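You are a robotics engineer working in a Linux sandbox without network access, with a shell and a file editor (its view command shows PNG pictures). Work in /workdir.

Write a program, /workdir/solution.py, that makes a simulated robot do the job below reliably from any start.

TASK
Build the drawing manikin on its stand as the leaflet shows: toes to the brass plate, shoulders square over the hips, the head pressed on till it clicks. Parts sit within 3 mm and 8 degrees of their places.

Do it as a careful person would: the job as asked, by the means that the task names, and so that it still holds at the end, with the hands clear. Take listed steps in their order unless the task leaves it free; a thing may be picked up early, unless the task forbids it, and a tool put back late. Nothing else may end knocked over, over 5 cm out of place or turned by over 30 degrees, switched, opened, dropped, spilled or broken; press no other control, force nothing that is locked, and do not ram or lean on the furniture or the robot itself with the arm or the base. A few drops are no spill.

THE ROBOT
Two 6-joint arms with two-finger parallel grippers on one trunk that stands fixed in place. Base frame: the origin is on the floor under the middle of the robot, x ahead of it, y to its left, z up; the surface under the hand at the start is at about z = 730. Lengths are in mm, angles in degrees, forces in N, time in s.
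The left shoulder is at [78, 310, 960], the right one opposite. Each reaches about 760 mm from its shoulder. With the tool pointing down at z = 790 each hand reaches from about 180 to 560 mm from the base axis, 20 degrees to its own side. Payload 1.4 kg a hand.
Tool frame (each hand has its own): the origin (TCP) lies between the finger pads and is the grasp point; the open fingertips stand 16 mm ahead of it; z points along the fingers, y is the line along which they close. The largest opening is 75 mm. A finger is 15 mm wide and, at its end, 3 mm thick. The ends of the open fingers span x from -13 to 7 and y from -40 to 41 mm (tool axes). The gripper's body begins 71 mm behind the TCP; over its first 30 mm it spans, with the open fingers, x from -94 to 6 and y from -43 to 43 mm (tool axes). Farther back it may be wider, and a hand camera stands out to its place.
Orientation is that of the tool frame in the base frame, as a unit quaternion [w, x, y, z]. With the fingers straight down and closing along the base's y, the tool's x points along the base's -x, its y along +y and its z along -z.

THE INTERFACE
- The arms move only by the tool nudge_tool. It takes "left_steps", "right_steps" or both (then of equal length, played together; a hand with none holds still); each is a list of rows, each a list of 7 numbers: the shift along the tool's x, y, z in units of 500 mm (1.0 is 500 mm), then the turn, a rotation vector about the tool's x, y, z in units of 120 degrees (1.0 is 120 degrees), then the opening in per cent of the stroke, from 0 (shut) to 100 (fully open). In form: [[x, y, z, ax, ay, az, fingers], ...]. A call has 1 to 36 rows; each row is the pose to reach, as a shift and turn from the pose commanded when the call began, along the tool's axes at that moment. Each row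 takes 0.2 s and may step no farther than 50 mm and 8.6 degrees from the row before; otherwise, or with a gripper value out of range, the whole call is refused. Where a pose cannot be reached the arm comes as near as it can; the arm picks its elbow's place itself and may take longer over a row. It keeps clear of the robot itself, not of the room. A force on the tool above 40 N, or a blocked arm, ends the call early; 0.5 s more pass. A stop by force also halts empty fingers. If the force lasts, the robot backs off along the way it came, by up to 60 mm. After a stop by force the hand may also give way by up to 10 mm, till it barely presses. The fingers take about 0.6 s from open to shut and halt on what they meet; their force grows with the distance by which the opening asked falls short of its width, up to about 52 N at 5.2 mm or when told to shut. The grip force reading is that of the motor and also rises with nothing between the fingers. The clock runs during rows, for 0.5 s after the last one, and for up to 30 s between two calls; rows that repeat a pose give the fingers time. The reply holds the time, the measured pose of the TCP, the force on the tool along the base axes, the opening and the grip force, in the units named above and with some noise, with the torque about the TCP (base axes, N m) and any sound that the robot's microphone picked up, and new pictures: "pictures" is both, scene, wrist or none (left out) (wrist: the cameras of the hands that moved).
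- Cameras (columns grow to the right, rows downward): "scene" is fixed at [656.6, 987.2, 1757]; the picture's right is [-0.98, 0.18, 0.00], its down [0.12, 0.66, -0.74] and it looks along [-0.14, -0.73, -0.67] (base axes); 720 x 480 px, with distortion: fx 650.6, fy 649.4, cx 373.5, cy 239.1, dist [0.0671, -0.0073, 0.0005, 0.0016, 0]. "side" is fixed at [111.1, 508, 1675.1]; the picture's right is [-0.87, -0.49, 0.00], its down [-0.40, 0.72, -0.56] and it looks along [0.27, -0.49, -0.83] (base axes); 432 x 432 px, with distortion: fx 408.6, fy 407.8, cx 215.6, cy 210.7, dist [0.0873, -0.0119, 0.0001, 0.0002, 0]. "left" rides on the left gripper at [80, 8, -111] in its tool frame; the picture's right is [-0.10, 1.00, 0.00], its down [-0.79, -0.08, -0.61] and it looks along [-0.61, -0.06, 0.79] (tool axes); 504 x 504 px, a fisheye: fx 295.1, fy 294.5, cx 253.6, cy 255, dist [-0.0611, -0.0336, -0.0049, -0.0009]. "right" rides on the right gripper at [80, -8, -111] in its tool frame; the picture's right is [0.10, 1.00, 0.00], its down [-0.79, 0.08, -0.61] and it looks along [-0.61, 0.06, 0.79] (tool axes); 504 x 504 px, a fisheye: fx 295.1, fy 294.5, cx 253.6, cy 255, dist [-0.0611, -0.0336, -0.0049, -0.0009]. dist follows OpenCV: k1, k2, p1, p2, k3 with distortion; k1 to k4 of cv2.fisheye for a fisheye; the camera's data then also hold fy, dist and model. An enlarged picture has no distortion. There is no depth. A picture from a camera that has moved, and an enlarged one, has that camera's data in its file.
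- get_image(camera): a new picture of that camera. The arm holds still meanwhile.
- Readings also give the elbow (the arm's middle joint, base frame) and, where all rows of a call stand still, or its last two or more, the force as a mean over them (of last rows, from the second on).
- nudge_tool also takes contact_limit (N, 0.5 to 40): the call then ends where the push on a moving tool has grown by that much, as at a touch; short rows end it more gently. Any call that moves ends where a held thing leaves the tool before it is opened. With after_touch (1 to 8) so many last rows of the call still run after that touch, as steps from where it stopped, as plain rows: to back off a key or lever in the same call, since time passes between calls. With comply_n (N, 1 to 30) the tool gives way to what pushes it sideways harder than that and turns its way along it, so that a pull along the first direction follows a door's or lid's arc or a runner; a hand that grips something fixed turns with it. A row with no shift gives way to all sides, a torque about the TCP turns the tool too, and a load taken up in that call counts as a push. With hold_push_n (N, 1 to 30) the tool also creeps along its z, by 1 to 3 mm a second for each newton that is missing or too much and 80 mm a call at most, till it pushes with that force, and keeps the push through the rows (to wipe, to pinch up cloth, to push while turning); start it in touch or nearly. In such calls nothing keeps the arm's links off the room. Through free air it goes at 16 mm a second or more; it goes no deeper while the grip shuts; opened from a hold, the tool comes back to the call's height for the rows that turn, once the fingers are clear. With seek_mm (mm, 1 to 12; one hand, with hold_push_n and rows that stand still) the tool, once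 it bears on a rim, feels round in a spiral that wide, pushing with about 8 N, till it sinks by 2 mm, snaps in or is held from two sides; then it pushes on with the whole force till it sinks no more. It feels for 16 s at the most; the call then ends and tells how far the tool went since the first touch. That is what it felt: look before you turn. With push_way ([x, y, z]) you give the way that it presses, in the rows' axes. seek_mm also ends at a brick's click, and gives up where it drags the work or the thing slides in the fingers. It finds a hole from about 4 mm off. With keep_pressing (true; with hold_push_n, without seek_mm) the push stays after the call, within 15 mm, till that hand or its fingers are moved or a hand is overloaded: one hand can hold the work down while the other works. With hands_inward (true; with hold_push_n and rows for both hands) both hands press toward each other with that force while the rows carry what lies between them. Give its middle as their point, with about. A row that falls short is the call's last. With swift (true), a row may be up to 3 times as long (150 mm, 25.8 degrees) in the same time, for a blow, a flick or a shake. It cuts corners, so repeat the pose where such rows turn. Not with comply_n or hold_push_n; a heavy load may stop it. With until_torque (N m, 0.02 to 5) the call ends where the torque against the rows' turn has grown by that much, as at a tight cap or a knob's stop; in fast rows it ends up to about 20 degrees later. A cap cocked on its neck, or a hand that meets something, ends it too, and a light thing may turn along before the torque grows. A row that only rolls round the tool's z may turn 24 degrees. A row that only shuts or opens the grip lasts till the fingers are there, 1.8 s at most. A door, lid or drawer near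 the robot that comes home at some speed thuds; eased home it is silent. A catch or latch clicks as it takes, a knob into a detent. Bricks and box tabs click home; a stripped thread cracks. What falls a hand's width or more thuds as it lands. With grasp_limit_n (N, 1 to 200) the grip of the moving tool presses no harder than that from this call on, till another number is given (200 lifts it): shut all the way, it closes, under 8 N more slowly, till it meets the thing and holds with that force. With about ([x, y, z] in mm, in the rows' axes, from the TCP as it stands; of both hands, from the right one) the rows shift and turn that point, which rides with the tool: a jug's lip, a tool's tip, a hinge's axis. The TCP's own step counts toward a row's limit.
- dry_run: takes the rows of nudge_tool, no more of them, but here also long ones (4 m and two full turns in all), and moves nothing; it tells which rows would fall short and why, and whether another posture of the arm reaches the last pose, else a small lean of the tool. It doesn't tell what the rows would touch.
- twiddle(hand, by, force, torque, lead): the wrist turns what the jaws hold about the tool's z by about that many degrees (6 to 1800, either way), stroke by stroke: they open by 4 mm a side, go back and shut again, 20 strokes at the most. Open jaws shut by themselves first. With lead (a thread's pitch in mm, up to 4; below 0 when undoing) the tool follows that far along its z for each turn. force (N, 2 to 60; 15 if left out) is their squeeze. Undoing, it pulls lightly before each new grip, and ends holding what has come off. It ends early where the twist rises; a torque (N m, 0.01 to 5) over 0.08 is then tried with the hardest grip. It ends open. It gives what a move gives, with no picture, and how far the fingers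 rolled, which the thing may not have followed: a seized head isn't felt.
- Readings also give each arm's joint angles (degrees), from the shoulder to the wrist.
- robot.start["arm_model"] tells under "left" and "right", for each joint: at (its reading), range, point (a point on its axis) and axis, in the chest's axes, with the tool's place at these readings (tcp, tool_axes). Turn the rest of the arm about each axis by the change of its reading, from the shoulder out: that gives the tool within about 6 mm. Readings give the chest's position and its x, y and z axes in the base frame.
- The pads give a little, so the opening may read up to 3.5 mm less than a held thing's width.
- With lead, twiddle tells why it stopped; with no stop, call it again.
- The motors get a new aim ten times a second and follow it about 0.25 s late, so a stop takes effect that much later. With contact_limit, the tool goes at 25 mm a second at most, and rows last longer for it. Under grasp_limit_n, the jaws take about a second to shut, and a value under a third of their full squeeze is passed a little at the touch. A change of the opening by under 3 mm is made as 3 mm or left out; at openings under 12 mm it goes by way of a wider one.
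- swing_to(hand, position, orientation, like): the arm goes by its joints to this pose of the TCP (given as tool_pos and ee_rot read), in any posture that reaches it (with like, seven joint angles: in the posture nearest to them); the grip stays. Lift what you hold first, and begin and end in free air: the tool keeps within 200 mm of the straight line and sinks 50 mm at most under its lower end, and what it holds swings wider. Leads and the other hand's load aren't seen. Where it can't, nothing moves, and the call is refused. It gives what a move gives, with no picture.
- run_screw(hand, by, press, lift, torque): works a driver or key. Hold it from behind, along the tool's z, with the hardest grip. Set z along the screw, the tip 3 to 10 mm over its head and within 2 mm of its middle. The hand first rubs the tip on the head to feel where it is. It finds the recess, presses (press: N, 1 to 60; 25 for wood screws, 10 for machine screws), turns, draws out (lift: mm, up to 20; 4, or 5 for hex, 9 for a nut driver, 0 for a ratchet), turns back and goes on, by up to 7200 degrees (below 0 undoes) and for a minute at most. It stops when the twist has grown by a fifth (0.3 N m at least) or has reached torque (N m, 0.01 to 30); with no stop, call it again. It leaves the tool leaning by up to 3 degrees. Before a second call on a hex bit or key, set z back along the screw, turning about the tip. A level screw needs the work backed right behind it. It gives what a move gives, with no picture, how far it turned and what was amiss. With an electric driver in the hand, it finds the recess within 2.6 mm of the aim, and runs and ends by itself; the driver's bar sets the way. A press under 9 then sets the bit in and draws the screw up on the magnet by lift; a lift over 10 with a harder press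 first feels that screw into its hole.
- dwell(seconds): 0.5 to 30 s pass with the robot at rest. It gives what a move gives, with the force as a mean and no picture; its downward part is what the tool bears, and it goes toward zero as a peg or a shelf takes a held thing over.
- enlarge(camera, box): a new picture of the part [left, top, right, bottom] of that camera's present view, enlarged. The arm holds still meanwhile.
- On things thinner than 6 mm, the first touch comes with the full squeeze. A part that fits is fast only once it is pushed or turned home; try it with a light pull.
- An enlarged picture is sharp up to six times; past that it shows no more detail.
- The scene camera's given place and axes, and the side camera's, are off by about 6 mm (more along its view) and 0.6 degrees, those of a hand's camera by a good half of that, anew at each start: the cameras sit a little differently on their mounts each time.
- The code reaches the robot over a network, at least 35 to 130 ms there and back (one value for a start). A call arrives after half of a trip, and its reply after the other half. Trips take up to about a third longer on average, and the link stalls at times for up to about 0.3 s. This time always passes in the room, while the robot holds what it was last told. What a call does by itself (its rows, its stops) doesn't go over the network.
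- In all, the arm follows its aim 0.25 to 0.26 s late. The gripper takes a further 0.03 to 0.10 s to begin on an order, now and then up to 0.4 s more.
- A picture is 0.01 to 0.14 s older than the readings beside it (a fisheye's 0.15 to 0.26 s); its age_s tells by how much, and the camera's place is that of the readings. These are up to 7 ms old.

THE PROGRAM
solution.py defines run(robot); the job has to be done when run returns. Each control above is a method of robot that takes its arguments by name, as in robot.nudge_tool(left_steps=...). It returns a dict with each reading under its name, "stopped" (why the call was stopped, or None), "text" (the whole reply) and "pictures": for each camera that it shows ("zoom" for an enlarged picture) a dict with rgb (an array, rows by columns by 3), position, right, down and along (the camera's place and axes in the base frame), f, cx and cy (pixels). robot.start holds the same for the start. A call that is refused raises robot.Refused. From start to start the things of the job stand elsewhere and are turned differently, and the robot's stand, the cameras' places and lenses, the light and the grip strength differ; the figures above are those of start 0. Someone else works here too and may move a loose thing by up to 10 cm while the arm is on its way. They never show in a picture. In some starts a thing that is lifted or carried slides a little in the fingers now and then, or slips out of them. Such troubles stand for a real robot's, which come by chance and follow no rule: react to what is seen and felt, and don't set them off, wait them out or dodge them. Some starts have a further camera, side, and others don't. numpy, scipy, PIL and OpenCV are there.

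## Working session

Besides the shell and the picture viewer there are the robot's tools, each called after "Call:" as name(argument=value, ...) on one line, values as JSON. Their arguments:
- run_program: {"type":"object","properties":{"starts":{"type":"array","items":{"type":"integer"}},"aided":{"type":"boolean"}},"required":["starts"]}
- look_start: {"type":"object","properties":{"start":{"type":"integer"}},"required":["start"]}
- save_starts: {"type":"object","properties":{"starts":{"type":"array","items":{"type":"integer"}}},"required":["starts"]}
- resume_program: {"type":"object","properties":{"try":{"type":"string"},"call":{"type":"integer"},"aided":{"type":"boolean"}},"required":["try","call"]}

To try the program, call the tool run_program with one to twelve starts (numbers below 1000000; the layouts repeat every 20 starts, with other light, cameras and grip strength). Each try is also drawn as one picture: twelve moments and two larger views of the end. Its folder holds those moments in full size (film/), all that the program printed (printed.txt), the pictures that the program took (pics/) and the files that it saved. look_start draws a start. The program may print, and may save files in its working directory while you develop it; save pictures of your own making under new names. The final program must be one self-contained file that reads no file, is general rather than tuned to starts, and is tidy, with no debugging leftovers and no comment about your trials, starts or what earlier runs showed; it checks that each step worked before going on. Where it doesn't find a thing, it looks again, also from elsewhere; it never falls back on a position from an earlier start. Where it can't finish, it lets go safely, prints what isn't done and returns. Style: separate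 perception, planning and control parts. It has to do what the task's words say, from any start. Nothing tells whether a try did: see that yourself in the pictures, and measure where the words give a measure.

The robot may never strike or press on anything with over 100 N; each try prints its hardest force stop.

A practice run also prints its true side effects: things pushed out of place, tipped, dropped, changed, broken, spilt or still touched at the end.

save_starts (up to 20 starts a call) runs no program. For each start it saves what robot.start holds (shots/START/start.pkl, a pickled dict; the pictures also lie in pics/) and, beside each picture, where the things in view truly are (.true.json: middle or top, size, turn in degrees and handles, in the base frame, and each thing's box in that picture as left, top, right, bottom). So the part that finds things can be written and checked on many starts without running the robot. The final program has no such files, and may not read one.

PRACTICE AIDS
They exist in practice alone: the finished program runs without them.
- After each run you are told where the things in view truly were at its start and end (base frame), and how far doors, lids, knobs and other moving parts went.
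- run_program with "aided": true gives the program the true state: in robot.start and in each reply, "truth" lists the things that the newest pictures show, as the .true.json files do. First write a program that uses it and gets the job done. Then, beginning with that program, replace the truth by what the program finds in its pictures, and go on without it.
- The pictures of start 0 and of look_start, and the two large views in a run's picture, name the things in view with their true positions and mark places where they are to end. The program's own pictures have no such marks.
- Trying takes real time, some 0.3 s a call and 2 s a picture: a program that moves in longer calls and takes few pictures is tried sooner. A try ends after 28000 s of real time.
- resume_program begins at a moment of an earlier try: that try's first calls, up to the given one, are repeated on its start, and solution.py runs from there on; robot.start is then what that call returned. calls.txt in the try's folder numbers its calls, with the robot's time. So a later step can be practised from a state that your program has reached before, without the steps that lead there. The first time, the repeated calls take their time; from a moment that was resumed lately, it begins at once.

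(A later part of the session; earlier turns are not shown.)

```bash
cd /workdir && cat src/c_vision.py src/d_belief.py src/e_world.py
```

```text
# ======================================================================================
# Perception 1: finding the outlines of known shapes in a picture.
# ======================================================================================


def chroma(rgb):
    """How warm and how red a colour is, whatever its brightness."""
    log = np.log(rgb + 4)
    return np.stack([log[..., 0] - log[..., 2], log[..., 0] - log[..., 1]], -1)


def sample(image, uv):
    flat = np.ascontiguousarray(uv.reshape(len(uv), -1, 2), np.float32)
    out = cv2.remap(image, flat, None, cv2.INTER_LINEAR, borderMode=cv2.BORDER_REPLICATE)
    return out.reshape(uv.shape[:-1] + image.shape[2:])


def camera_frame(picture):
    T = frame(picture["position"])
    T[:3, :3] = Rotation.from_matrix(np.c_[picture["right"], picture["down"], picture["along"]]).as_matrix()
    return T


class Lens:
    def __init__(self, picture):
        self.focal = np.array([picture["f"], picture.get("fy", picture["f"])])
        self.centre = np.array([picture["cx"], picture["cy"]])
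        self.fisheye = np.asarray(picture["dist"]) if picture.get("model") == "fisheye" else None
        self.size = np.array(picture["rgb"].shape[1::-1])

    def bend(self, angle):
        return angle * np.polyval(np.r_[self.fisheye[::-1], 1], angle ** 2)

    def project(self, points):
        """Pixels of points in the camera's frame."""
        if self.fisheye is None:
            flat = points[..., :2] / np.maximum(points[..., 2:], 1e-3)
        else:
            off = np.maximum(norm(points[..., :2]), 1e-9)
            flat = points[..., :2] * (self.bend(np.minimum(np.arctan2(off, points[..., 2]), 1.25)) / off)[..., None]
        return flat * self.focal + self.centre

    def sees(self, uv, margin=4):
        inside = ((uv > margin) & (uv < self.size - 1 - margin)).all(-1)
        if self.fisheye is not None:
            inside &= norm(uv - self.centre) < 0.92 * self.focal[0] - margin
        return inside


class View:
    """A picture, the camera that took it, and how much each pixel looks like each material."""

    def __init__(self, picture, camera, grey):
        self.lens, self.camera = Lens(picture), camera
        self.rgb = cv2.GaussianBlur(picture["rgb"].astype(np.float32), (0, 0), 0.7)
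        smooth = cv2.GaussianBlur(self.rgb, (0, 0), 0.8)
        warm, red = np.moveaxis(chroma(smooth) - np.float32(grey), -1, 0)
        hue = red - 0.39 * warm
        self.looks = {
            WOOD: ramp(warm, 0.18, 0.45) * ramp(hue, 0.13, 0.06) * ramp(hue, -0.17, -0.11),
            WALNUT: ramp(warm, 0.0, 0.2) * ramp(hue - 0.04 * warm, -0.01, 0.04),
            BRASS: ramp(warm, 0.3, 0.5) * ramp(hue, -0.02, -0.1),
            DARK: -1.5 * np.log(np.minimum(smooth.mean(-1), 130) + 4),
        }


class Contour:
    """Points of one body's visible outline, in its own frame and in the picture, with outward normals."""

    def __init__(self, view, body, material, point, uv, normal):
        self.view, self.body = view, body
        self.material, self.point, self.uv, self.normal = material, point, uv, normal

    def motion(self):
        """The points' pixels now, and how far they go along their normals as the body moves."""
        T = inv(self.view.camera.pose) @ self.body.pose
        seen = apply(T, self.point)
        uv = self.view.lens.project(seen)
        slope = np.stack([((self.view.lens.project(seen + d) - uv) * self.normal).sum(1)
                          for d in np.eye(3) * 0.01], 1) / 0.01 @ T[:3, :3]
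        return uv, np.c_[slope, np.cross(self.point, slope) * RAD]

    def best_shift(self, reach):
        """The shift in the picture that lays the outline best on the edges of its materials."""
        pick = np.linspace(0, len(self.uv) - 1, min(len(self.uv), 200)).astype(int)
        material, uv, normal = self.material[pick], self.uv[pick], self.normal[pick]
        step = max(1.5, reach / 14)
        ticks = np.arange(-np.ceil(reach / step), np.ceil(reach / step) + 1) * step
        shifts = np.stack(np.meshgrid(ticks, ticks), -1).reshape(-1, 2)
        score = np.zeros(len(shifts))
        gap = 1.5 + step
        for kind in set(material) & set(self.view.looks):
            image = cv2.GaussianBlur(self.view.looks[kind], (0, 0), 0.5 * step)
            rows = material == kind
            at = uv[rows, None] + shifts
            edge = sample(image, at - gap * normal[rows, None]) - sample(image, at + gap * normal[rows, None])
            score += (edge * self.view.lens.sees(at, 0)).sum(0)
        score = (score + 1) * (1 - 0.2 * (norm(shifts) / reach) ** 2)
        return shifts[score.argmax()]

    def seek(self, reach, shift=(0, 0)):
        """Finds where along each normal the material ends, and how clear that edge is (0 to 1)."""
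        view, normal, half = self.view, self.normal, 4
        steps = np.arange(-reach - half, reach + half + 1)
        line = (self.uv + shift)[:, None] + steps[None, :, None] * normal[:, None]
        lines = [line + side * (normal[:, ::-1] * [1, -1])[:, None] for side in (-1.2, 0, 1.2)]
        colour = sum(sample(view.rgb, part) for part in lines) / 3
        look = np.zeros(colour.shape[:2])
        for kind in set(self.material) & set(view.looks):
            rows = self.material == kind
            look[rows] = sum(sample(view.looks[kind], part[rows]) for part in lines) / 3
        width = 2 * reach + 1
        inside = sum(look[:, i:i + width] for i in range(half - 1)) / (half - 1)
        outside = sum(look[:, i:i + width] for i in range(half + 2, 2 * half + 1)) / (half - 1)
        inside[self.material == STEEL] = 0.42
        jump = norm(colour[:, half + 1:half + 1 + width] - colour[:, half - 1:half - 1 + width])
        jump /= jump.max(1, keepdims=True) + 1e-6
        offsets = steps[half:-half]
        best = ((inside - outside) * (0.5 + 0.5 * jump) * (1 - 0.3 * (offsets / (reach + 1)) ** 2)).argmax(1)
        rows = np.arange(len(best))
        near = colour[rows[:, None], best[:, None] + np.arange(2 * half + 1)]
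        contrast = near[:, -2:].mean(1) - near[:, :2].mean(1)
        slope = np.maximum((np.diff(near, axis=1) * unit(contrast)[:, None]).sum(-1), 0) ** 2
        fine = slope @ (np.arange(2 * half) - half + 0.5) / (slope.sum(1) + 1e-9)
        self.reach = reach
        self.edge = self.uv + shift + (offsets[best] + fine)[:, None] * normal
        self.clear = (ramp((inside - outside)[rows, best], 0.25, 0.6) * ramp(norm(contrast), 5, 14)
                      * view.lens.sees(self.edge))


def contours(view, bodies, wanted, spacing=4.0):
    """The outlines of the wanted bodies, less what is hidden or stands before the same material."""
    lens = view.lens
    labels = np.full(lens.size[::-1], -1, np.int16)
    depths = np.full(lens.size[::-1], 1e6, np.float32)
    shown, cells = [], []
    for index, body in enumerate(bodies):
        T = inv(view.camera.pose) @ body.pose
        points = apply(T, body.shape.points)
        uv = np.clip(lens.project(points), -2e4, 2e4)
        ahead = points[:, 2] > 0.2 * norm(points)
        if not ahead.any() or (uv[ahead].max(0) < 0).any() or (uv[ahead].min(0) > lens.size).any():
            continue
        if body in wanted:
            shown.append((index, body, T, uv, ahead))
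        for start, stop, material in body.shape.cells:
            if ahead[start:stop].all():
                depth = norm(points[start:stop].mean(0)) + {WALNUT: 60, DARK: -22}.get(material, 0)
                cells.append((depth, index * 8 + material, uv[start:stop]))
    for depth, label, uv in sorted(cells, key=lambda cell: -cell[0]):
        hull = cv2.convexHull(np.round(uv * 8).astype(np.int32))
        cv2.fillConvexPoly(labels, hull, label, shift=3)
        cv2.fillConvexPoly(depths, hull, float(depth), shift=3)
    found = []
    for index, body, T, uv, ahead in shown:
        material, point, at, normal = rim(body.shape, T, lens, uv, ahead, spacing)
        inner, outer, farther = (tuple(np.clip(np.round(at + step * normal), 0, lens.size - 1).astype(int).T[::-1])
                                 for step in (-1.5, 2.5, 5))
        keep = lens.sees(at, 6) & (labels[inner] == index * 8 + material)
        for beyond in (outer, farther):
            keep &= (depths[beyond] > depths[inner]) & ((labels[beyond] < 0) | (labels[beyond] % 8 != material))
        keep &= (labels[outer] // 8 != index) | (material == BRASS) | (material == STEEL)
        if keep.sum() >= 6:
            found.append(Contour(view, body, material[keep], point[keep], at[keep], normal[keep]))
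    return found


def rim(shape, T, lens, uv, ahead, spacing):
    """Evenly spaced points on the edges at which a shape turns away from the camera."""
    facing = ((origin(inv(T)) - shape.centres) * shape.normals).sum(1) > 0
    edge = np.flatnonzero((facing[shape.sides[:, 0]] != facing[shape.sides[:, 1]]) & ahead[shape.edges].all(1))
    ends = shape.edges[edge]
    length = np.minimum(norm(uv[ends[:, 1]] - uv[ends[:, 0]]), 1500) + 1e-6
    total = np.cumsum(length)
    spots = np.arange(spacing / 2, length.sum(), spacing)
    which = np.minimum(np.searchsorted(total, spots), len(edge) - 1)
    share = (1 - (total[which] - spots) / length[which])[:, None]
    edge, ends = edge[which], ends[which]
    start, stop = shape.points[ends[:, 0]], shape.points[ends[:, 1]]
    point = start + (stop - start) * share
    at = lens.project(apply(T, point))
    normal = unit(lens.project(apply(T, point + 0.01 * (stop - start))) - at)[:, ::-1] * [1, -1]
    outward = lens.project(apply(T, point + 0.1 * shape.normals[shape.sides[edge]].sum(1))) - at
    return shape.materials[edge], point, at, normal * np.sign((normal * outward).sum(1))[:, None]


# ======================================================================================
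# Perception 2: one Kalman filter over the parts' poses and the errors of arms and cameras.
# ======================================================================================


class Node:
    """A frame that hangs on a parent: at its rest pose, but for an error that the filter estimates."""

    size = 6

    def __init__(self, parent=None, rest=np.eye(4), shape=None):
        self.parent, self.rest, self.shape = parent, rest, shape
        self.span = slice(0, 0)

    def local(self, error):
        """The pose on the parent, and how it moves with the error."""
        if not len(error):
            return self.rest, np.zeros((6, 0))
        return self.rest @ frame(error[:3], error[3:]), np.eye(6)


class Wrist(Node):
    """The tool as the joints give it, each of them off by an offset and by its sag under load."""

    size = 12

    def __init__(self, linkage):
        super().__init__()
        self.linkage, self.joints = linkage, linkage.zero

    def local(self, error):
        load = self.linkage.load(self.joints)
        joints = self.joints + error[:6] + error[6:] * load
        T = self.linkage.pose(joints)
        J = np.kron(np.eye(2), T[:3, :3].T) @ self.linkage.jacobian(joints)
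        return T, np.c_[J, J * load]


class Belief:
    def __init__(self):
        self.nodes, self.state, self.spread = [], np.zeros(0), np.zeros((0, 0))

    def add(self, node, doubt=None):
        """Takes a node in; without a doubt (standard deviations of its error) it is rigid on its parent."""
        if doubt is not None:
            node.span = slice(len(self.state), len(self.state) + node.size)
            self.state = np.pad(self.state, (0, node.size))
            self.spread = np.pad(self.spread, (0, node.size))
            self.spread[node.span, node.span] = np.diag(np.square(doubt))
        self.nodes.append(node)
        self.refresh()
        return node

    def refresh(self):
        """Gives each node its pose in the base frame, and its slope: how that moves with the state."""
        done = set()

        def settle(node):
            if node in done:
                return
            done.add(node)
            local, own = node.local(self.state[node.span])
            node.pose, node.slope = local, np.zeros((6, len(self.state)))
            if node.parent is not None:
                settle(node.parent)
                node.pose, node.slope = node.parent.pose @ local, adjoint(inv(local)) @ node.parent.slope
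            node.slope[:, node.span] += own

        for each in self.nodes:
            settle(each)

    def fade(self, node, doubt, keep=0.0):
        """Keeps only a share of what is known of a node's error, and tops its doubt up again."""
        keep = np.broadcast_to(keep, node.size)
        self.state[node.span] *= keep
        self.spread[node.span] *= keep[:, None]
        self.spread[:, node.span] *= keep
        self.spread[node.span, node.span] += np.diag((1 - keep ** 2) * np.square(doubt))
        self.refresh()

    def blur(self, node, doubt):
        """Allows for a motion of the node that was not seen."""
        self.spread[node.span, node.span] += np.diag(np.square(doubt))

    def hang(self, node, parent, rest, doubt):
        node.parent, node.rest = parent, rest
        self.fade(node, doubt)

    def relative(self, node, other):
        """How a node moves with the state as seen from another, in its own axes."""
        return node.slope - adjoint(inv(node.pose) @ other.pose) @ other.slope

    def doubt(self, node, other):
        slope = self.relative(node, other)
        return np.sqrt(np.abs(np.diag(slope @ self.spread @ slope.T)))

    def fit(self, views, wanted, rounds=5):
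        """Lays the wanted bodies' outlines on the pictures' edges; tells how well each of them matches."""
        bodies = [node for node in self.nodes if node.shape is not None]
        start, prior = self.state.copy(), self.spread
        for turn in range(rounds):
            found = [contour for view in views for contour in contours(view, bodies, wanted)]
            for contour in found:
                rows = contour.motion()[1] @ self.relative(contour.body, contour.view.camera)
                play = 3 * np.sqrt(np.quantile(((rows @ prior) * rows).sum(1), 0.8))
                shift = contour.best_shift(min(play, 70)) if turn == 0 and play > 7 else (0, 0)
                contour.seek(int(max(3, min(play + 2, 14) * 0.72 ** turn)), shift)
                contour.offset = ((contour.edge - contour.uv - shift) * contour.normal).sum(1)
            for _ in range(3):
                H, g = np.zeros_like(prior), np.zeros_like(start)
                for contour in found:
                    slope = self.relative(contour.body, contour.view.camera)
                    information, pull = evidence(contour)
                    H += slope.T @ information @ slope
                    g += slope.T @ pull
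                spread = np.linalg.solve(np.eye(len(start)) + prior @ H, prior)
                self.state = start + spread @ (g + H @ (self.state - start))
                self.refresh()
                for contour in found:
                    contour.offset = ((contour.edge - contour.motion()[0]) * contour.normal).sum(1)
        self.spread = (spread + spread.T) / 2
        self.found = found
        return {body: match([contour for contour in found if contour.body is body]) for body in wanted}


def evidence(contour):
    """What a contour's edges tell about a small motion of its body, as information and pull.

    Stray edges count little, and so do errors that the whole outline shares: a shift or a swelling.
    """
    uv, rows = contour.motion()
    offset = ((contour.edge - uv) * contour.normal).sum(1)
    pixels_per_mm = np.median(norm(rows[:, :3]))
    noise = max(np.hypot(0.35, 0.1 * pixels_per_mm), (contour.reach - 2) / 4)
    weight = contour.clear / (1 + (contour.offset / (1.5 * noise)) ** 2) / noise ** 2 * min(1, 2 / pixels_per_mm)
    rows = np.c_[rows, contour.normal, contour.material != STEEL, contour.material == STEEL]
    H, g = rows.T @ (rows * weight[:, None]), rows.T @ (weight * offset)
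    shared = np.hypot([0.1, 0.1, 0.2, 0.5], np.array([0.04, 0.04, 0.05, 0.1]) * pixels_per_mm)
    lean = H[:6, 6:] @ inv(H[6:, 6:] + np.diag(shared ** -2.0))
    return H[:6, :6] - lean @ H[6:, :6], g[:6] - lean @ g[6:]


def match(found):
    """The share of a body's outline that lies on clear edges (0 if too little of it is in view)."""
    hits = [(contour.clear * (np.abs(contour.offset) < 2))[contour.material != STEEL] for contour in found]
    hits = np.concatenate(hits + [np.zeros(0)])
    return hits.sum() / max(len(hits), 20)


ON_BOARD = np.array([1, 1, 0.1, 0.1, 0.1, 2])
ON_PIN = np.array([0.2, 0.2, 0.1, 0.5, 0.5, 3])
IN_HAND = np.array([1.5, 1.5, 1.5, 2.5, 2.5, 2.5])
TOOL_PLAY = np.array([0.7, 0.7, 0.7, 0.25, 0.25, 0.25])


class Part(Node):
    def __init__(self, kind, parent, rest):
        super().__init__(parent, rest, kind.shape)
        self.kind = kind

    def unsure(self, doubt):
        """The doubt without the turn that a round part does not show."""
        return doubt * [1, 1, 1, 1, 1, self.kind.period > 0]


class Hand:
    """Where one arm's tool, fingers and camera truly are."""

    def __init__(self, belief, start, side):
        self.belief, self.side = belief, side
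        self.linkage = Linkage(start, side)
        picture = start["pictures"][side]
        self.lens = Lens(picture)
        self.grey = chroma(picture["rgb"][440:500, 200:300].reshape(-1, 3).mean(0))
        self.wrist = belief.add(Wrist(self.linkage), [1, 1, 1, 1.5, 1.5, 1.5, 0, 0.08, 0.2, 0.5, 0.5, 0])
        self.tool = belief.add(Node(self.wrist, shape=PALM), TOOL_PLAY)
        self.fingers = [belief.add(Node(self.tool, shape=shape)) for shape in FINGERS.values()]
        self.wrist.joints = self.read(start)
        mount = inv(self.linkage.pose(self.joints)) @ camera_frame(picture)
        self.camera = belief.add(Node(self.tool, mount), [3, 3, 3, 0.35, 0.35, 0.35])
        self.held = None
        self.outward = 1 if side == "left" else -1
        self.home = self.linkage.solve(frame((340, 290 * self.outward, 1030)) @ turned(Y, 140), self.joints)[0]
        self.take(start)

    @property
    def joints(self):
        return self.wrist.joints

    def read(self, reply):
        """The joint angles, refined by the tool's pose, which is read more finely."""
        coarse = np.array(reply[self.side + "_joint angles"])[Linkage.MOVING]
        T = frame(reply[self.side + "_tool_pos"])
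        T[:3, :3] = Rotation.from_quat(np.roll(reply[self.side + "_ee_rot"], -1)).as_matrix()
        weight = 1 / np.array([0.04] * 3 + [0.04] * 3)
        J = self.linkage.jacobian(coarse) * weight[:, None]
        error = difference(self.linkage.pose(coarse), T) * weight
        return coarse + np.linalg.solve(J.T @ J + np.eye(6) / 0.03 ** 2, J.T @ error)

    def take(self, reply):
        """Follows the readings of a reply."""
        joints = self.read(reply)
        travel = np.abs(joints - self.joints).max()
        self.wrist.joints = joints
        self.width = reply[self.side + "_gripper_width"]
        for finger, side in zip(self.fingers, FINGERS):
            finger.rest = moved(Y, side * self.width / 2)
        self.belief.fade(self.tool, TOOL_PLAY, np.exp(-travel / 30))

    def true_joints(self, joints):
        error = self.belief.state[self.wrist.span]
        return joints + error[:6] + error[6:] * self.linkage.load(joints)

    def tool_at(self, joints):
        return self.linkage.pose(self.true_joints(joints)) @ inv(self.wrist.pose) @ self.tool.pose

    def carried(self):
        """Points on what the hand holds, in the tool's frame."""
        if self.held is None:
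            return np.zeros((0, 3))
        return apply(inv(self.tool.pose) @ self.held.pose, self.held.shape.skin)

    def solve(self, goal, seed):
        """The joint readings at which the tool truly is at the goal, and by how much they miss it."""
        joints, miss = self.linkage.solve(goal @ inv(self.tool.pose) @ self.wrist.pose, self.true_joints(seed))
        return 2 * joints - self.true_joints(joints), miss

    def view(self, picture):
        return View(picture, self.camera, self.grey)

    def frame_around(self, points, margin=10):
        """The square of the camera's picture that holds these points."""
        uv = self.lens.project(apply(inv(self.camera.pose), points))
        low, high = np.clip(uv.min(0), 40, self.lens.size - 40), np.clip(uv.max(0), 40, self.lens.size - 40)
        half = np.clip((high - low).max() / 2 + margin, 42, 190)
        middle = np.clip((low + high) / 2, half, self.lens.size - half)
        return [int(value) for value in np.r_[middle - half, middle + half]]


class World:
    """All that the program knows of the robot and of the parts."""

    def __init__(self, start):
        self.belief = Belief()
        self.hands = [Hand(self.belief, start, side) for side in ("left", "right")]
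        self.board = self.belief.add(Node(None, moved(Z, 738)), [0, 0, 8, 0, 0, 0])
        self.parts = []
        self.back = np.inf

    def other(self, hand):
        return self.hands[hand is self.hands[0]]

    def add(self, kind, rest, doubt):
        part = Part(kind, self.board, rest)
        self.parts.append(self.belief.add(part, part.unsure(doubt * ON_BOARD)))
        return part
```

```bash
cd /workdir && cat src/f_plan.py src/g_arm.py
```

```text
# ======================================================================================
# Planning: clearances, routes, grasps and viewpoints.
# ======================================================================================

FAR = 45.0
LINK_RADIUS = 42.0
PITCHES = (50, 60, 40, 70, 30, 80)


class Trouble(Exception):
    """A step that cannot be done."""


def attitude(yaw, pitch):
    """The tool pointing down, swung forward by pitch and then about the vertical by yaw."""
    return turned(Z, yaw) @ turned(Y, 180 - np.asarray(pitch))


def gripper_skin(width):
    return np.concatenate([PALM.skin] + [shape.skin + side * width / 2 * Y for side, shape in FINGERS.items()])


def link_points(hand, joints):
    """Points along the forearm and the wrist."""
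    points = hand.linkage.chain(hand.true_joints(joints))[1]
    shares = np.linspace(0, 1, 6)[:, None]
    return np.concatenate([points[..., 2:3, :] * (1 - shares) + points[..., 3:4, :] * shares, points[..., 4:, :]], -2)


def strain(hand, joints):
    """Grows as joints near their ends, the elbow straightens or the wrist's axes line up."""
    margin = np.minimum(joints - hand.linkage.low, hand.linkage.high - joints)
    return (ramp(margin, 14, 0) ** 2).sum(-1) * 8 + 6 * ramp(joints[..., 2], 40, 10) ** 2 \
        + 6 * ramp(np.abs(joints[..., 4] - 90), 55, 85) ** 2


class Room:
    """What one hand has to keep clear of."""

    def __init__(self, world, hand, without=(), other_at=None):
        self.hand, self.floor = hand, origin(world.board.pose)[2]
        things = [part for part in world.parts if part not in without and part is not hand.held]
        points = [apply(part.pose, part.shape.skin) for part in things]
        self.things = cKDTree(np.concatenate(points))
        self.back = world.back
        other = world.other(hand)
        joints, width, carried = other_at or (other.joints, other.width, other.carried())
        self.links = cKDTree(link_points(other, joints))
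        self.gripper = cKDTree(apply(other.tool_at(joints), np.r_[gripper_skin(width), carried]))

    def distance(self, points, radius=0.0):
        """How far the nearest of these points is from anything, up to FAR."""
        height = points[:, 2] - self.floor
        bound = FAR + radius
        return min(height.min(), bound, (self.back + 0.6 * height - points[:, 0]).min(),
                   self.things.query(points, distance_upper_bound=bound)[0].min(),
                   self.gripper.query(points, distance_upper_bound=bound + 10)[0].min() - 10,
                   self.links.query(points[::3], distance_upper_bound=bound + LINK_RADIUS)[0].min() - LINK_RADIUS
                   ) - radius

    def clearance(self, joints, skin):
        """For each posture of the arm, how far it and these points on its tool are from anything."""
        return np.array([min(self.distance(apply(tool, skin)), self.distance(links, LINK_RADIUS))
                         for tool, links in zip(self.hand.tool_at(joints), link_points(self.hand, joints))])


def joint_line(hand, start, stop, spacing):
    """Postures between two, such that the hand goes about that far from one to the next."""
    a, b = hand.linkage.pose(np.array([start, stop]))
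    gap = difference(a, b)
    length = max(norm(gap[:3]), 3 * norm(gap[3:]), 3 * np.abs(stop - start).max())
    return np.linspace(start, stop, int(length / spacing) + 2)


def plan_route(world, hand, goal, width=None):
    """Postures that lead from the present one to the goal, well clear of everything."""
    room = Room(world, hand)
    skin = np.r_[gripper_skin(hand.width if width is None else width), hand.carried()]
    ends = np.array([hand.joints, goal])
    out = hand.outward
    offsets = np.array([(0, 0, 0), (0, 0, 40), (0, 0, 90), (0, 0, 150), (-50, 0, 30), (-110, 0, 60), (-150, 0, 130),
                        (-30, 70 * out, 40), (-90, 110 * out, 90)], float)
    needs = np.minimum(room.clearance(ends, skin) - 1.5, 24)
    stubs = []
    for end, need in zip(ends, needs):
        vias, miss = hand.solve(frame(offsets) @ hand.tool_at(end), end)
        stubs.append([])
        for via, length in zip(vias[miss < 25], norm(offsets[miss < 25])):
            clear = room.clearance(joint_line(hand, end, via, 18), skin)
            if clear.min() >= need:
                stubs[-1].append((via, length, clear[-1]))
    pairs = sorted(itertools.product(*stubs), key=lambda pair: pair[0][1] + pair[1][1])
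    best, route = 8.0, None
    for (first, _, first_clear), (second, _, second_clear) in pairs:
        if min(first_clear, second_clear) > best:
            clear = room.clearance(joint_line(hand, first, second, 22), skin).min()
            if clear > best:
                best, route = clear, [first, second, goal]
            if best >= 22:
                break
    if route is None:
        raise Trouble(f"the {hand.side} hand finds no clear way")
    return route


class Stance:
    """A way for a hand to stand around a part: where its tool is, and along which line it comes and goes."""

    def __init__(self, grasp, joints, way, opening, cost):
        self.grasp, self.joints, self.way, self.opening, self.cost = grasp, joints, way, opening, cost


def stances(world, hand, part, pose, grasps, width):
    """For each grasp (the tool in the part's frame), the stance around the part at this pose, or None."""
    room = Room(world, hand, without=[part])
    tools = pose @ grasps
    joints, miss = hand.solve(tools, hand.home)
    own = cKDTree(part.shape.skin)
    top = part.shape.points[:, 2].max()
    found = [None] * len(grasps)
    for i in np.flatnonzero((miss < 0.5) & (strain(hand, joints) < 5)):
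        options = []
        for opening in np.unique(np.minimum([width + 12, width + 22], STROKE)):
            skin = gripper_skin(opening)
            around = min(room.clearance(joints[i:i + 1], skin)[0],
                         own.query(apply(grasps[i], skin), distance_upper_bound=FAR)[0].min() + 5)
            options.append((around, opening, skin))
        around, opening, skin = max(options, key=lambda option: option[0])
        if around < 3:
            continue
        options = []
        for way in (-(width + 30) * grasps[i, :3, 2], (top - grasps[i, 2, 3] + 25) * Z,
                    unit(Z - grasps[i, :3, 2]) * (width + 45)):
            backed = frame(np.outer([0.3, 0.65, 1], way)) @ grasps[i]
            path, off = hand.solve(pose @ backed, joints[i])
            if off.max() < 0.5:
                clear = np.minimum(room.clearance(path, skin), [
                    own.query(apply(T, skin), distance_upper_bound=FAR)[0].min() + 6 for T in backed])
                options.append((min(clear.min(), around, 16) + 0.1 * clear[-1], way))
        if options:
            clear, way = max(options, key=lambda option: option[0])
            cost = strain(hand, joints[i]) + 14 * ramp(clear, 20, 4) ** 2 + ((joints[i, 4] - 90) / 60) ** 2 + (joints[i, 0] / 50) ** 2
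            found[i] = Stance(grasps[i], joints[i], way, opening, cost)
    return found


def plan_transfer(world, part, goal, hands):
    """The hand, and its stances where the part is and where it is to go, that suit best."""
    kind, best = part.kind, (np.inf,)
    for pitch, hand, (height, depth, width, sides) in itertools.product(PITCHES, hands, kind.grips):
        penalty = ((pitch - 52) / 20) ** 2 + depth / 12 + 2 * ramp(hand.outward * origin(part.pose)[1], 0, -100)
        if penalty >= best[0]:
            continue
        yaws = np.arange(-180, 180, 15) if sides is None else np.array(sides)
        grasps = moved(Z, height) @ attitude(yaws, pitch) @ frame((2, 0, -depth))
        there = stances(world, hand, part, goal, grasps, width)
        if not any(there):
            continue
        here = stances(world, hand, part, part.pose, grasps, width)
        for (i, pick), (j, place) in itertools.product(enumerate(here), enumerate(there)):
            if pick and place and (i == j or not kind.period) and pick.cost + place.cost + penalty < best[0]:
                best = (pick.cost + place.cost + penalty, hand, pick, place)
    if len(best) == 1:
        raise Trouble(f"no hand can take the {kind.name} to its place")
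    return best[1:]


def plan_watch(world, hand, spot, across=None, other_at=None, ignore=()):
    """A posture from which the hand's camera sees a spot closely, square to the direction across if one is given."""
    yaw, pitch, distance, lift = (grid.ravel() for grid in np.meshgrid(
        np.arange(-90, 91, 15), (35, 50, 62, 75), (190, 235, 290), (10, 25)))
    turn = attitude(yaw, pitch)
    sight = (turned(Z, yaw) @ turned(Y, lift))[:, :3, 0]
    eye = spot - distance[:, None] * sight
    tools = frame(eye) @ turn @ frame(-origin(hand.camera.rest))
    joints, miss = hand.solve(tools, hand.home)
    seen = (inv(tools @ hand.camera.rest) @ np.r_[spot, 1])[:, :3]
    below = np.arctan2(-seen[:, 1], seen[:, 2]) / RAD
    cost = strain(hand, joints) + distance / 100 + ((below - 12) / 15) ** 2 + lift / 30
    if across is not None:
        cost += 12 * (sight @ unit(across)) ** 2
    room = Room(world, hand, other_at=other_at)
    blinds = Room(world, hand, without=ignore, other_at=other_at)
    skin = gripper_skin(STROKE)
    best = (np.inf, None)
    for i in np.argsort(cost):
        if miss[i] < 1 and cost[i] < best[0]:
            clear = room.clearance(joints[i:i + 1], skin)[0]
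            line = np.linspace(eye[i], spot - 22 * sight[i], 30)
            hidden = min(blinds.things.query(line)[0].min(), blinds.gripper.query(line[:-5])[0].min())
            total = cost[i] + 6 * ramp(clear, 40, 22) + 5 * ramp(hidden, 16, 3)
            if clear > 22 and total < best[0]:
                best = (total, joints[i])
    if best[1] is None:
        raise Trouble(f"the {hand.side} hand finds no place to look from")
    return best[1]


# ======================================================================================
# Control 1: moving one arm, whose joints are soft and stick.
# ======================================================================================


class Arm:
    """A joint slips only once its command leads it by some way; with less of a lead it creeps."""

    CREEP_RATE = np.array([0.035, 0.009, 0.015, 0.0045, 0.002, 0.002])  # per second

    def __init__(self, robot, world, hand):
        self.robot, self.world, self.hand = robot, world, hand
        self.lead = np.array([[0.5, 1.38, 1.08, 1.5, 1.05, 0.9], [-0.5, -1.95, -1.5, -1.55, -1.05, -0.9]])
        self.command = hand.joints
        self.fingers = 100.0
        self.lost = False
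        self.reply = robot.start

    def take(self, reply):
        self.reply = reply
        for hand in self.world.hands:
            hand.take(reply)

    def send(self, commands, **options):
        """Plays joint commands, one a row, as steps of the tool."""
        linkage = self.hand.linkage
        rows, last = [], self.command
        for command in commands:
            gap = difference(*linkage.pose(np.array([last, command])))
            rows += list(np.linspace(last, command, int(max(norm(gap[:3]) / 45, norm(gap[3:]) / 7.5)) + 2)[1:])
            last = command
        for first in range(0, len(rows), 36):
            chunk = np.array(rows[first:first + 36])
            steps = twist(inv(linkage.pose(self.command)) @ linkage.pose(chunk)) / ([500] * 3 + [120] * 3)
            steps = [[*map(float, step), self.fingers] for step in steps]
            self.take(self.robot.nudge_tool(**{self.hand.side + "_steps": steps}, pictures="none", **options))
            self.command = chunk[-1]
            if self.reply["stopped"]:
                self.command, self.lost = self.hand.joints, True
                break
        return self.reply

    def regain(self):
        """After a stop the command is unknown; a move to where the hand is makes it known again."""
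        side, reply = self.hand.side, self.reply
        here = self.hand.joints
        self.take(self.robot.swing_to(hand=side, position=reply[side + "_tool_pos"],
                                      orientation=reply[side + "_ee_rot"], like=reply[side + "_joint angles"]))
        self.command, self.lost = here, False

    def slack(self, joints):
        """The command under which the arm rests at these joint angles."""
        return joints + self.lead.mean(0)

    def follow(self, postures, spacing=26):
        """Goes through the postures, each joint's command leading it by what its friction takes."""
        start = self.hand.joints
        commands, way, last = [], np.zeros(6), start
        for posture in postures:
            change = posture - last
            if np.abs(change).max() > 0.02:
                way = np.sign(change) * (np.abs(change) > 0.15)
                lead = np.select([way > 0, way < 0], self.lead, self.lead.mean(0))
                commands += list(joint_line(self.hand, last, posture, spacing)[1:] + lead)
                last = posture
        if commands:
            self.send(commands + commands[-1:] * 2 + [self.slack(last)])
            short = np.clip(last - self.hand.joints, -0.6, 0.6) * (np.abs(change) > 1) * (not self.lost)
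            self.lead += 0.15 * short * np.array([way > 0, way < 0])
        return self.reply

    def travel(self, joints, width=None):
        if self.lost:
            self.regain()
        return self.follow(plan_route(self.world, self.hand, joints, width))

    def postures(self, goals):
        joints, miss = self.hand.solve(goals, self.hand.joints)
        if miss.max() > 3:
            raise Trouble(f"the {self.hand.side} hand cannot reach")
        return joints

    def slide(self, goal, spacing=12):
        """A straight move of the tool; it ends some two millimetres off."""
        tool = self.hand.tool.pose
        count = int(norm(origin(goal) - origin(tool)) / 20) + 1
        return self.follow(self.postures(between(tool, goal, np.arange(1, count + 1) / count)), spacing)

    def creep(self, point, goal, within=0.2, axis=Z, patience=150):
        """Brings a point of the tool to a goal, slowly and without slips: first across the axis, then along."""
        hand = self.hand
        deadline = self.reply["time_s"] + patience
        drive = 0.72 * (self.lead[0] - self.lead[1]) / 2
        while True:
            error = goal - apply(hand.tool.pose, point)
            if norm(error) < within or self.reply["time_s"] > deadline or self.lost:
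                break
            along = error @ axis
            across = error - along * axis
            step = across + np.clip(along, -1, 1) * axis * (1 if norm(across) < 0.5 or along > 0 else 0.3)
            J = hand.linkage.jacobian(hand.true_joints(hand.joints), point)[:3]
            seconds = np.linalg.pinv(J * drive * self.CREEP_RATE) @ step
            duration = max(np.abs(seconds).max(), 2.0)
            self.send([self.slack(hand.joints) + drive * seconds / duration] * int(min(duration - 1, 6) / 0.2))
        self.send([self.slack(hand.joints)])
        return norm(error)

    def grip(self, width, **options):
        self.fingers = float(np.clip(width / STROKE * 100, 0, 100))
        return self.send([self.command] * 4, **options)

    def picture(self, points=None):
        """A view from this hand's camera: all of it, or enlarged around some points."""
        side = self.hand.side
        if points is None:
            return self.hand.view(self.robot.get_image(camera=side)["pictures"][side])
        reply = self.robot.enlarge(camera=side, box=self.hand.frame_around(points))
        return self.hand.view(reply["pictures"]["zoom"])
```

```bash
cd /workdir && cat devlib.py devrun.py x1.py x2.py build.sh dev.py t2.py
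```

```text
PLACES=[(SHIN,555,136),(THIGH,555,199),(UPPER_ARM,455,136),(FOREARM,455,201),(HAND,455,266),(HIPS,555,276),(WAIST,373,171),(SHIN,555,-94),(THIGH,555,-157),(UPPER_ARM,455,-94),(FOREARM,455,-159),(HAND,455,-224),(CHEST,555,-264),(HEAD,373,-129),(STAND,520,21)]
def overlay(view,found,scale=2,gain=1.3):
    im=cv2.resize(np.clip(view.rgb[:,:,::-1]*gain,0,255).astype(np.uint8),None,fx=scale,fy=scale,interpolation=cv2.INTER_CUBIC)
    for c in found:
        if c.view is not view: continue
        uv=c.motion()[0]
        for u,cl,off in zip(uv,c.clear,c.offset):
            col=(0,0,255) if cl<.3 else (0,255,255) if abs(off)>1.5 else (0,255,0)
            cv2.circle(im,tuple(np.round(((u+.5)*scale-.5)*8).astype(int)),9,col,-1,cv2.LINE_AA,3)
    return im
def known(W):
    W.board.rest=moved(Z,742); W.belief.fade(W.board,[0,0,2,0,0,0])
    for k,x,y in PLACES: W.add(k,frame((x,y,0)),2)
    W.back=625
    return W.parts
def angles(T):
    z=T[:3,2]; return round(np.degrees(np.arctan2(z[1],z[0]))),round(np.degrees(np.arccos(-z[2])))
import pickle,time,os
np.set_printoptions(precision=2,suppress=True,linewidth=200)
DEV=dict(n=0,tag='',world=None,robot=None)
_fit=Belief.fit; _view=Hand.view
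def view(self,picture):
    v=_view(self,picture); v.picture=picture; v.side=self.side; return v
Hand.view=view
_take=Arm.take
def take(self,reply):
    DEV['last']=reply; DEV['t']=reply.get('time_s',DEV.get('t'))
    if reply.get('stopped'): print('   STOPPED',reply['stopped'])
    for l in reply.get('text','').splitlines():
        if any(w in l.lower() for w in('sound','click','thud','hear','short')): print('   TEXT',l[:200])
    return _take(self,reply)
Arm.take=take
def fit(self,views,wanted,*a,**k):
    n=DEV['n']=DEV['n']+1; self.found=None
    os.makedirs('d',exist_ok=True)
    pics=[dict(v.picture,rgb=cv2.imencode('.png',v.picture['rgb'])[1],side=v.side) for v in views]
    blob=pickle.dumps((devstate(DEV['world']),[self.nodes.index(w) for w in wanted],pics))
    m=_fit(self,views,wanted,*a,**k)
    pickle.dump((blob,devstate(DEV['world'])),open(f'd/{n:03d}.pkl','wb'))
    cv2.imwrite(f'd/{n:03d}.jpg',np.hstack([overlay(v,self.found,1.5) for v in views]),[cv2.IMWRITE_JPEG_QUALITY,85])
    print(f"   fit {n} t={DEV.get('t')}",{getattr(getattr(b,'kind',0),'name','f'):round(float(x),2) for b,x in m.items() if x})
    return m
Belief.fit=fit
def devstate(W):
    B=W.belief; ix=lambda n:None if n is None else B.nodes.index(n)
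    return dict(state=B.state.copy(),spread=B.spread.astype(np.float64),nodes=[(ix(n.parent),n.rest,n.span,getattr(getattr(n,'kind',0),'name',None),getattr(n,'joints',None),n.pose) for n in B.nodes],hands=[(h.width,ix(h.held),h.grey) for h in W.hands],back=W.back)
class Spy:
    def __init__(s,r): s.r=r; s.start=r.start; s.Refused=r.Refused
    def __getattr__(s,n):
        f=getattr(s.r,n)
        def g(**k):
            r=f(**k)
            if r.get('truth'): DEV['truth']=r['truth']
            if n not in DEV: DEV[n]=1; print('   KEYS',n,[k for k in r if not k.startswith(('left','right'))],'right_tool_pos' in r,'left_tool_pos' in r)
            return r
        return g
def truth(name):
    t=DEV.get('truth') or []
    if isinstance(t,dict): t=t.get('things',t)
    return [(x['centre'],x['yaw'],x['tilt']) for x in t if name in x['name']]
def skin(*parts): return np.concatenate([apply(p.pose,p.shape.points) for p in parts])
def run(robot):
    robot=Spy(robot); W=DEV['world']=World(robot.start); B=W.belief; P=known(W)
    arms={h:Arm(robot,W,h) for h in W.hands}
    for h in W.hands: B.fit([h.view(robot.start['pictures'][h.side])],h.fingers)
    shL,thL,uL,fL,hL,hips,waist,shR,thR,uR,fR,hR,chest,head,stand=P
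    for h,a in arms.items():
        a.travel(h.home); B.fit([a.picture()],P+h.fingers)
    seq=[(shL,stand,0),(shR,stand,1),(thL,shL,0),(thR,shR,0)]
    for part,par,i in seq:
        rest=par.kind.seats[i or 0]@(moved(Y,-17.7) if i is None else np.eye(4))
        h,pick,place=plan_transfer(W,part,par.pose@rest,W.hands); a=arms[h]; o=W.other(h); b=arms[o]
        print(part.kind.name,h.side,angles(pick.grasp),angles(place.grasp),'t',DEV['t'])
        a.grip(pick.opening)
        a.travel(a.hand.solve(part.pose@frame(pick.way)@pick.grasp,pick.joints)[0])
        B.fit([a.picture()],P); B.fit([a.picture(skin(part))],P)
        a.slide(part.pose@frame(pick.way*.15)@pick.grasp); a.slide(part.pose@pick.grasp)
        B.fit([a.picture(skin(part))],P); g=part.pose@pick.grasp
        print(' at pick',twist(inv(h.tool.pose)@g),truth(part.kind.name)); a.creep(np.zeros(3),origin(g),1.0); print(' crept',twist(inv(h.tool.pose)@g),DEV['t'])
        a.grip(0,grasp_limit_n=20); print(' width',h.width,a.reply[h.side+'_finger_force'])
        rel=inv(h.tool.pose)@part.pose; B.hang(part,h.tool,rel,part.unsure(IN_HAND)); h.held=part
        a.slide(moved(Z,40)@h.tool.pose)
        B.fit([a.picture(skin(part))],P); print(' in hand',B.state[part.span],B.doubt(part,h.tool),h.width,truth(part.kind.name))
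        spin=0 if part.kind.period else angles(pick.grasp)[0]-angles(place.grasp)[0]
        def tool_for(gap): return par.pose@rest@moved(Z,par.kind.pin+gap)@turned(Z,-spin)@inv(part.pose)@h.tool.pose
        spot=origin(par.pose@rest@moved(Z,14)); hover=h.solve(tool_for(20),place.joints)[0]
        b.travel(plan_watch(W,o,spot,spot-origin(tool_for(5)@h.camera.rest),(hover,h.width,h.carried()),[part,par]))
        B.fit([b.picture()],[p for p in P if p is not part]+o.fingers)
        a.travel(hover)
        def look(tag):
            pts=np.r_[skin(part),apply(par.pose@rest,[[x,y,-50] for x in(-15,15) for y in(-15,15)])] if par is not stand else skin(part,par)
            B.blur(part,part.unsure(IN_HAND*.15))
            B.fit([a.picture(pts),b.picture(pts)],P)
            e=twist(inv(par.pose@rest@turned(Z,-spin))@part.pose); print(' ',tag,e,'+-',B.doubt(part,par),'inhand',B.state[part.span],'par',B.state[par.span],'F',a.reply[h.side+'_wrist_force'],truth(part.kind.name)); return e
        def creep(gap):
            T=par.pose@rest; r=a.creep(origin(inv(h.tool.pose)@part.pose),origin(T@moved(Z,par.kind.pin+gap)),axis=T[:3,2]); print('  creep',round(r,2),DEV['t'])
        look('hover'); a.slide(tool_for(10)); a.slide(tool_for(5)); look('near')
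        creep(1.5); e=look('above')
        if norm(e[:2])>.4: creep(1.5); e=look('above')
        creep(-4); look('engaged')
        if i==1:
            a.slide(tool_for(-12),4); look('pushed')
        h.held=None; now=part.pose; a.grip(place.opening)
        B.hang(part,par,rest,part.unsure(np.array([.4,.4,4,1.5,1.5,5])))
        pts=np.r_[skin(part),apply(par.pose@rest,[[x,y,-50] for x in(-15,15) for y in(-15,15)])]
        B.fit([a.picture(pts),b.picture(pts)],P); print('  released',B.state[part.span],truth(part.kind.name))
        a.slide(frame((par.pose@rest)[:3,:3]@place.way)@h.tool.pose)
        a.travel(h.home); b.travel(o.home); print(a.lead)
def run(robot):
    W=DEV['world']=World(robot.start); B=W.belief; P=known(W); L=[]
    rng=np.random.default_rng(1)
    h=W.hands[1]; a=Arm(robot,W,h)
    for at,y,p in(((520,3,900),75,40),((520,10,1050),30,55)):
        a.travel(h.solve(frame(at)@attitude(y,p),h.home)[0])
        for i in range(40):
            u=rng.uniform(-1,1,6)*(a.lead[0]-a.lead[1])/2
            q0=h.joints; t0=a.reply['time_s']; c=a.slack(q0)+u
            if i%2: a.send([c]*30)
            else:
                a.send([c]); L.append((2,u,c-q0,h.joints-q0,a.reply['time_s']-t0)); q0=h.joints; t0=a.reply['time_s']
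                a.take(robot.dwell(seconds=6))
            L.append((i%2,u,c-q0,h.joints-q0,a.reply['time_s']-t0))
    pickle.dump(L,open('L.pkl','wb'))
#!/bin/bash
# usage: build.sh experiment.py
cd /workdir; cat src/*.py devlib.py devrun.py "$@" > solution.py; python3 -m py_compile solution.py
import glob,pickle,os,sys,json,time,copy
for f in sorted(glob.glob('/workdir/src/*.py')): exec(compile(open(f).read(),f,'exec'))
from mont import mont
np.set_printoptions(precision=2,suppress=True,linewidth=200)
exec(open('/workdir/devlib.py').read())
exec(open('dev.py').read())
st=pickle.load(open('shots/1/start.pkl','rb'))
W=World(st); P=known(W); B=W.belief
for h in W.hands: h.wrist.joints=h.home
B.refresh(); print(W.hands[0].home)
shL,thL,uL,fL,hL,hips,waist,shR,thR,uR,fR,hR,chest,head,stand=P
seq=[(shL,stand,0),(shR,stand,1),(thL,shL,0),(thR,shR,0),(hips,thL,None),(waist,hips,0),(chest,waist,0),(head,chest,2),(uL,chest,0),(uR,chest,1),(fL,uL,0),(fR,uR,0),(hL,fL,0),(hR,fR,0)]
for part,par,i in seq:
    rest=par.kind.seats[i or 0]@(moved(Y,-17.7) if i is None else np.eye(4)); goal=par.pose@rest
    t=time.time()
    try:
        h,pick,place=plan_transfer(W,part,goal,W.hands)
        print(part.kind.name,h.side,'pick',angles(pick.grasp),origin(pick.grasp).round(0),pick.opening,pick.way.round(0),round(pick.cost,1),pick.joints.round(0),'\n     place',angles(place.grasp),place.opening,place.way.round(0),round(place.cost,1),place.joints.round(0),round(time.time()-t,1))
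        t=time.time(); o=W.other(h); spot=origin(goal@moved(Z,14)); cam=origin(goal@place.grasp@h.camera.rest)
        q=plan_watch(W,o,spot,spot-cam,(place.joints,30,np.zeros((0,3))),[part,par]); T=o.tool_at(q)
        print('     watch',angles(T),round(norm(origin(T@o.camera.rest)-spot)),q.round(0),round(time.time()-t,1))
    except Trouble as e: print(part.kind.name,e)
    B.hang(part,par,rest,part.unsure(ON_PIN))
```

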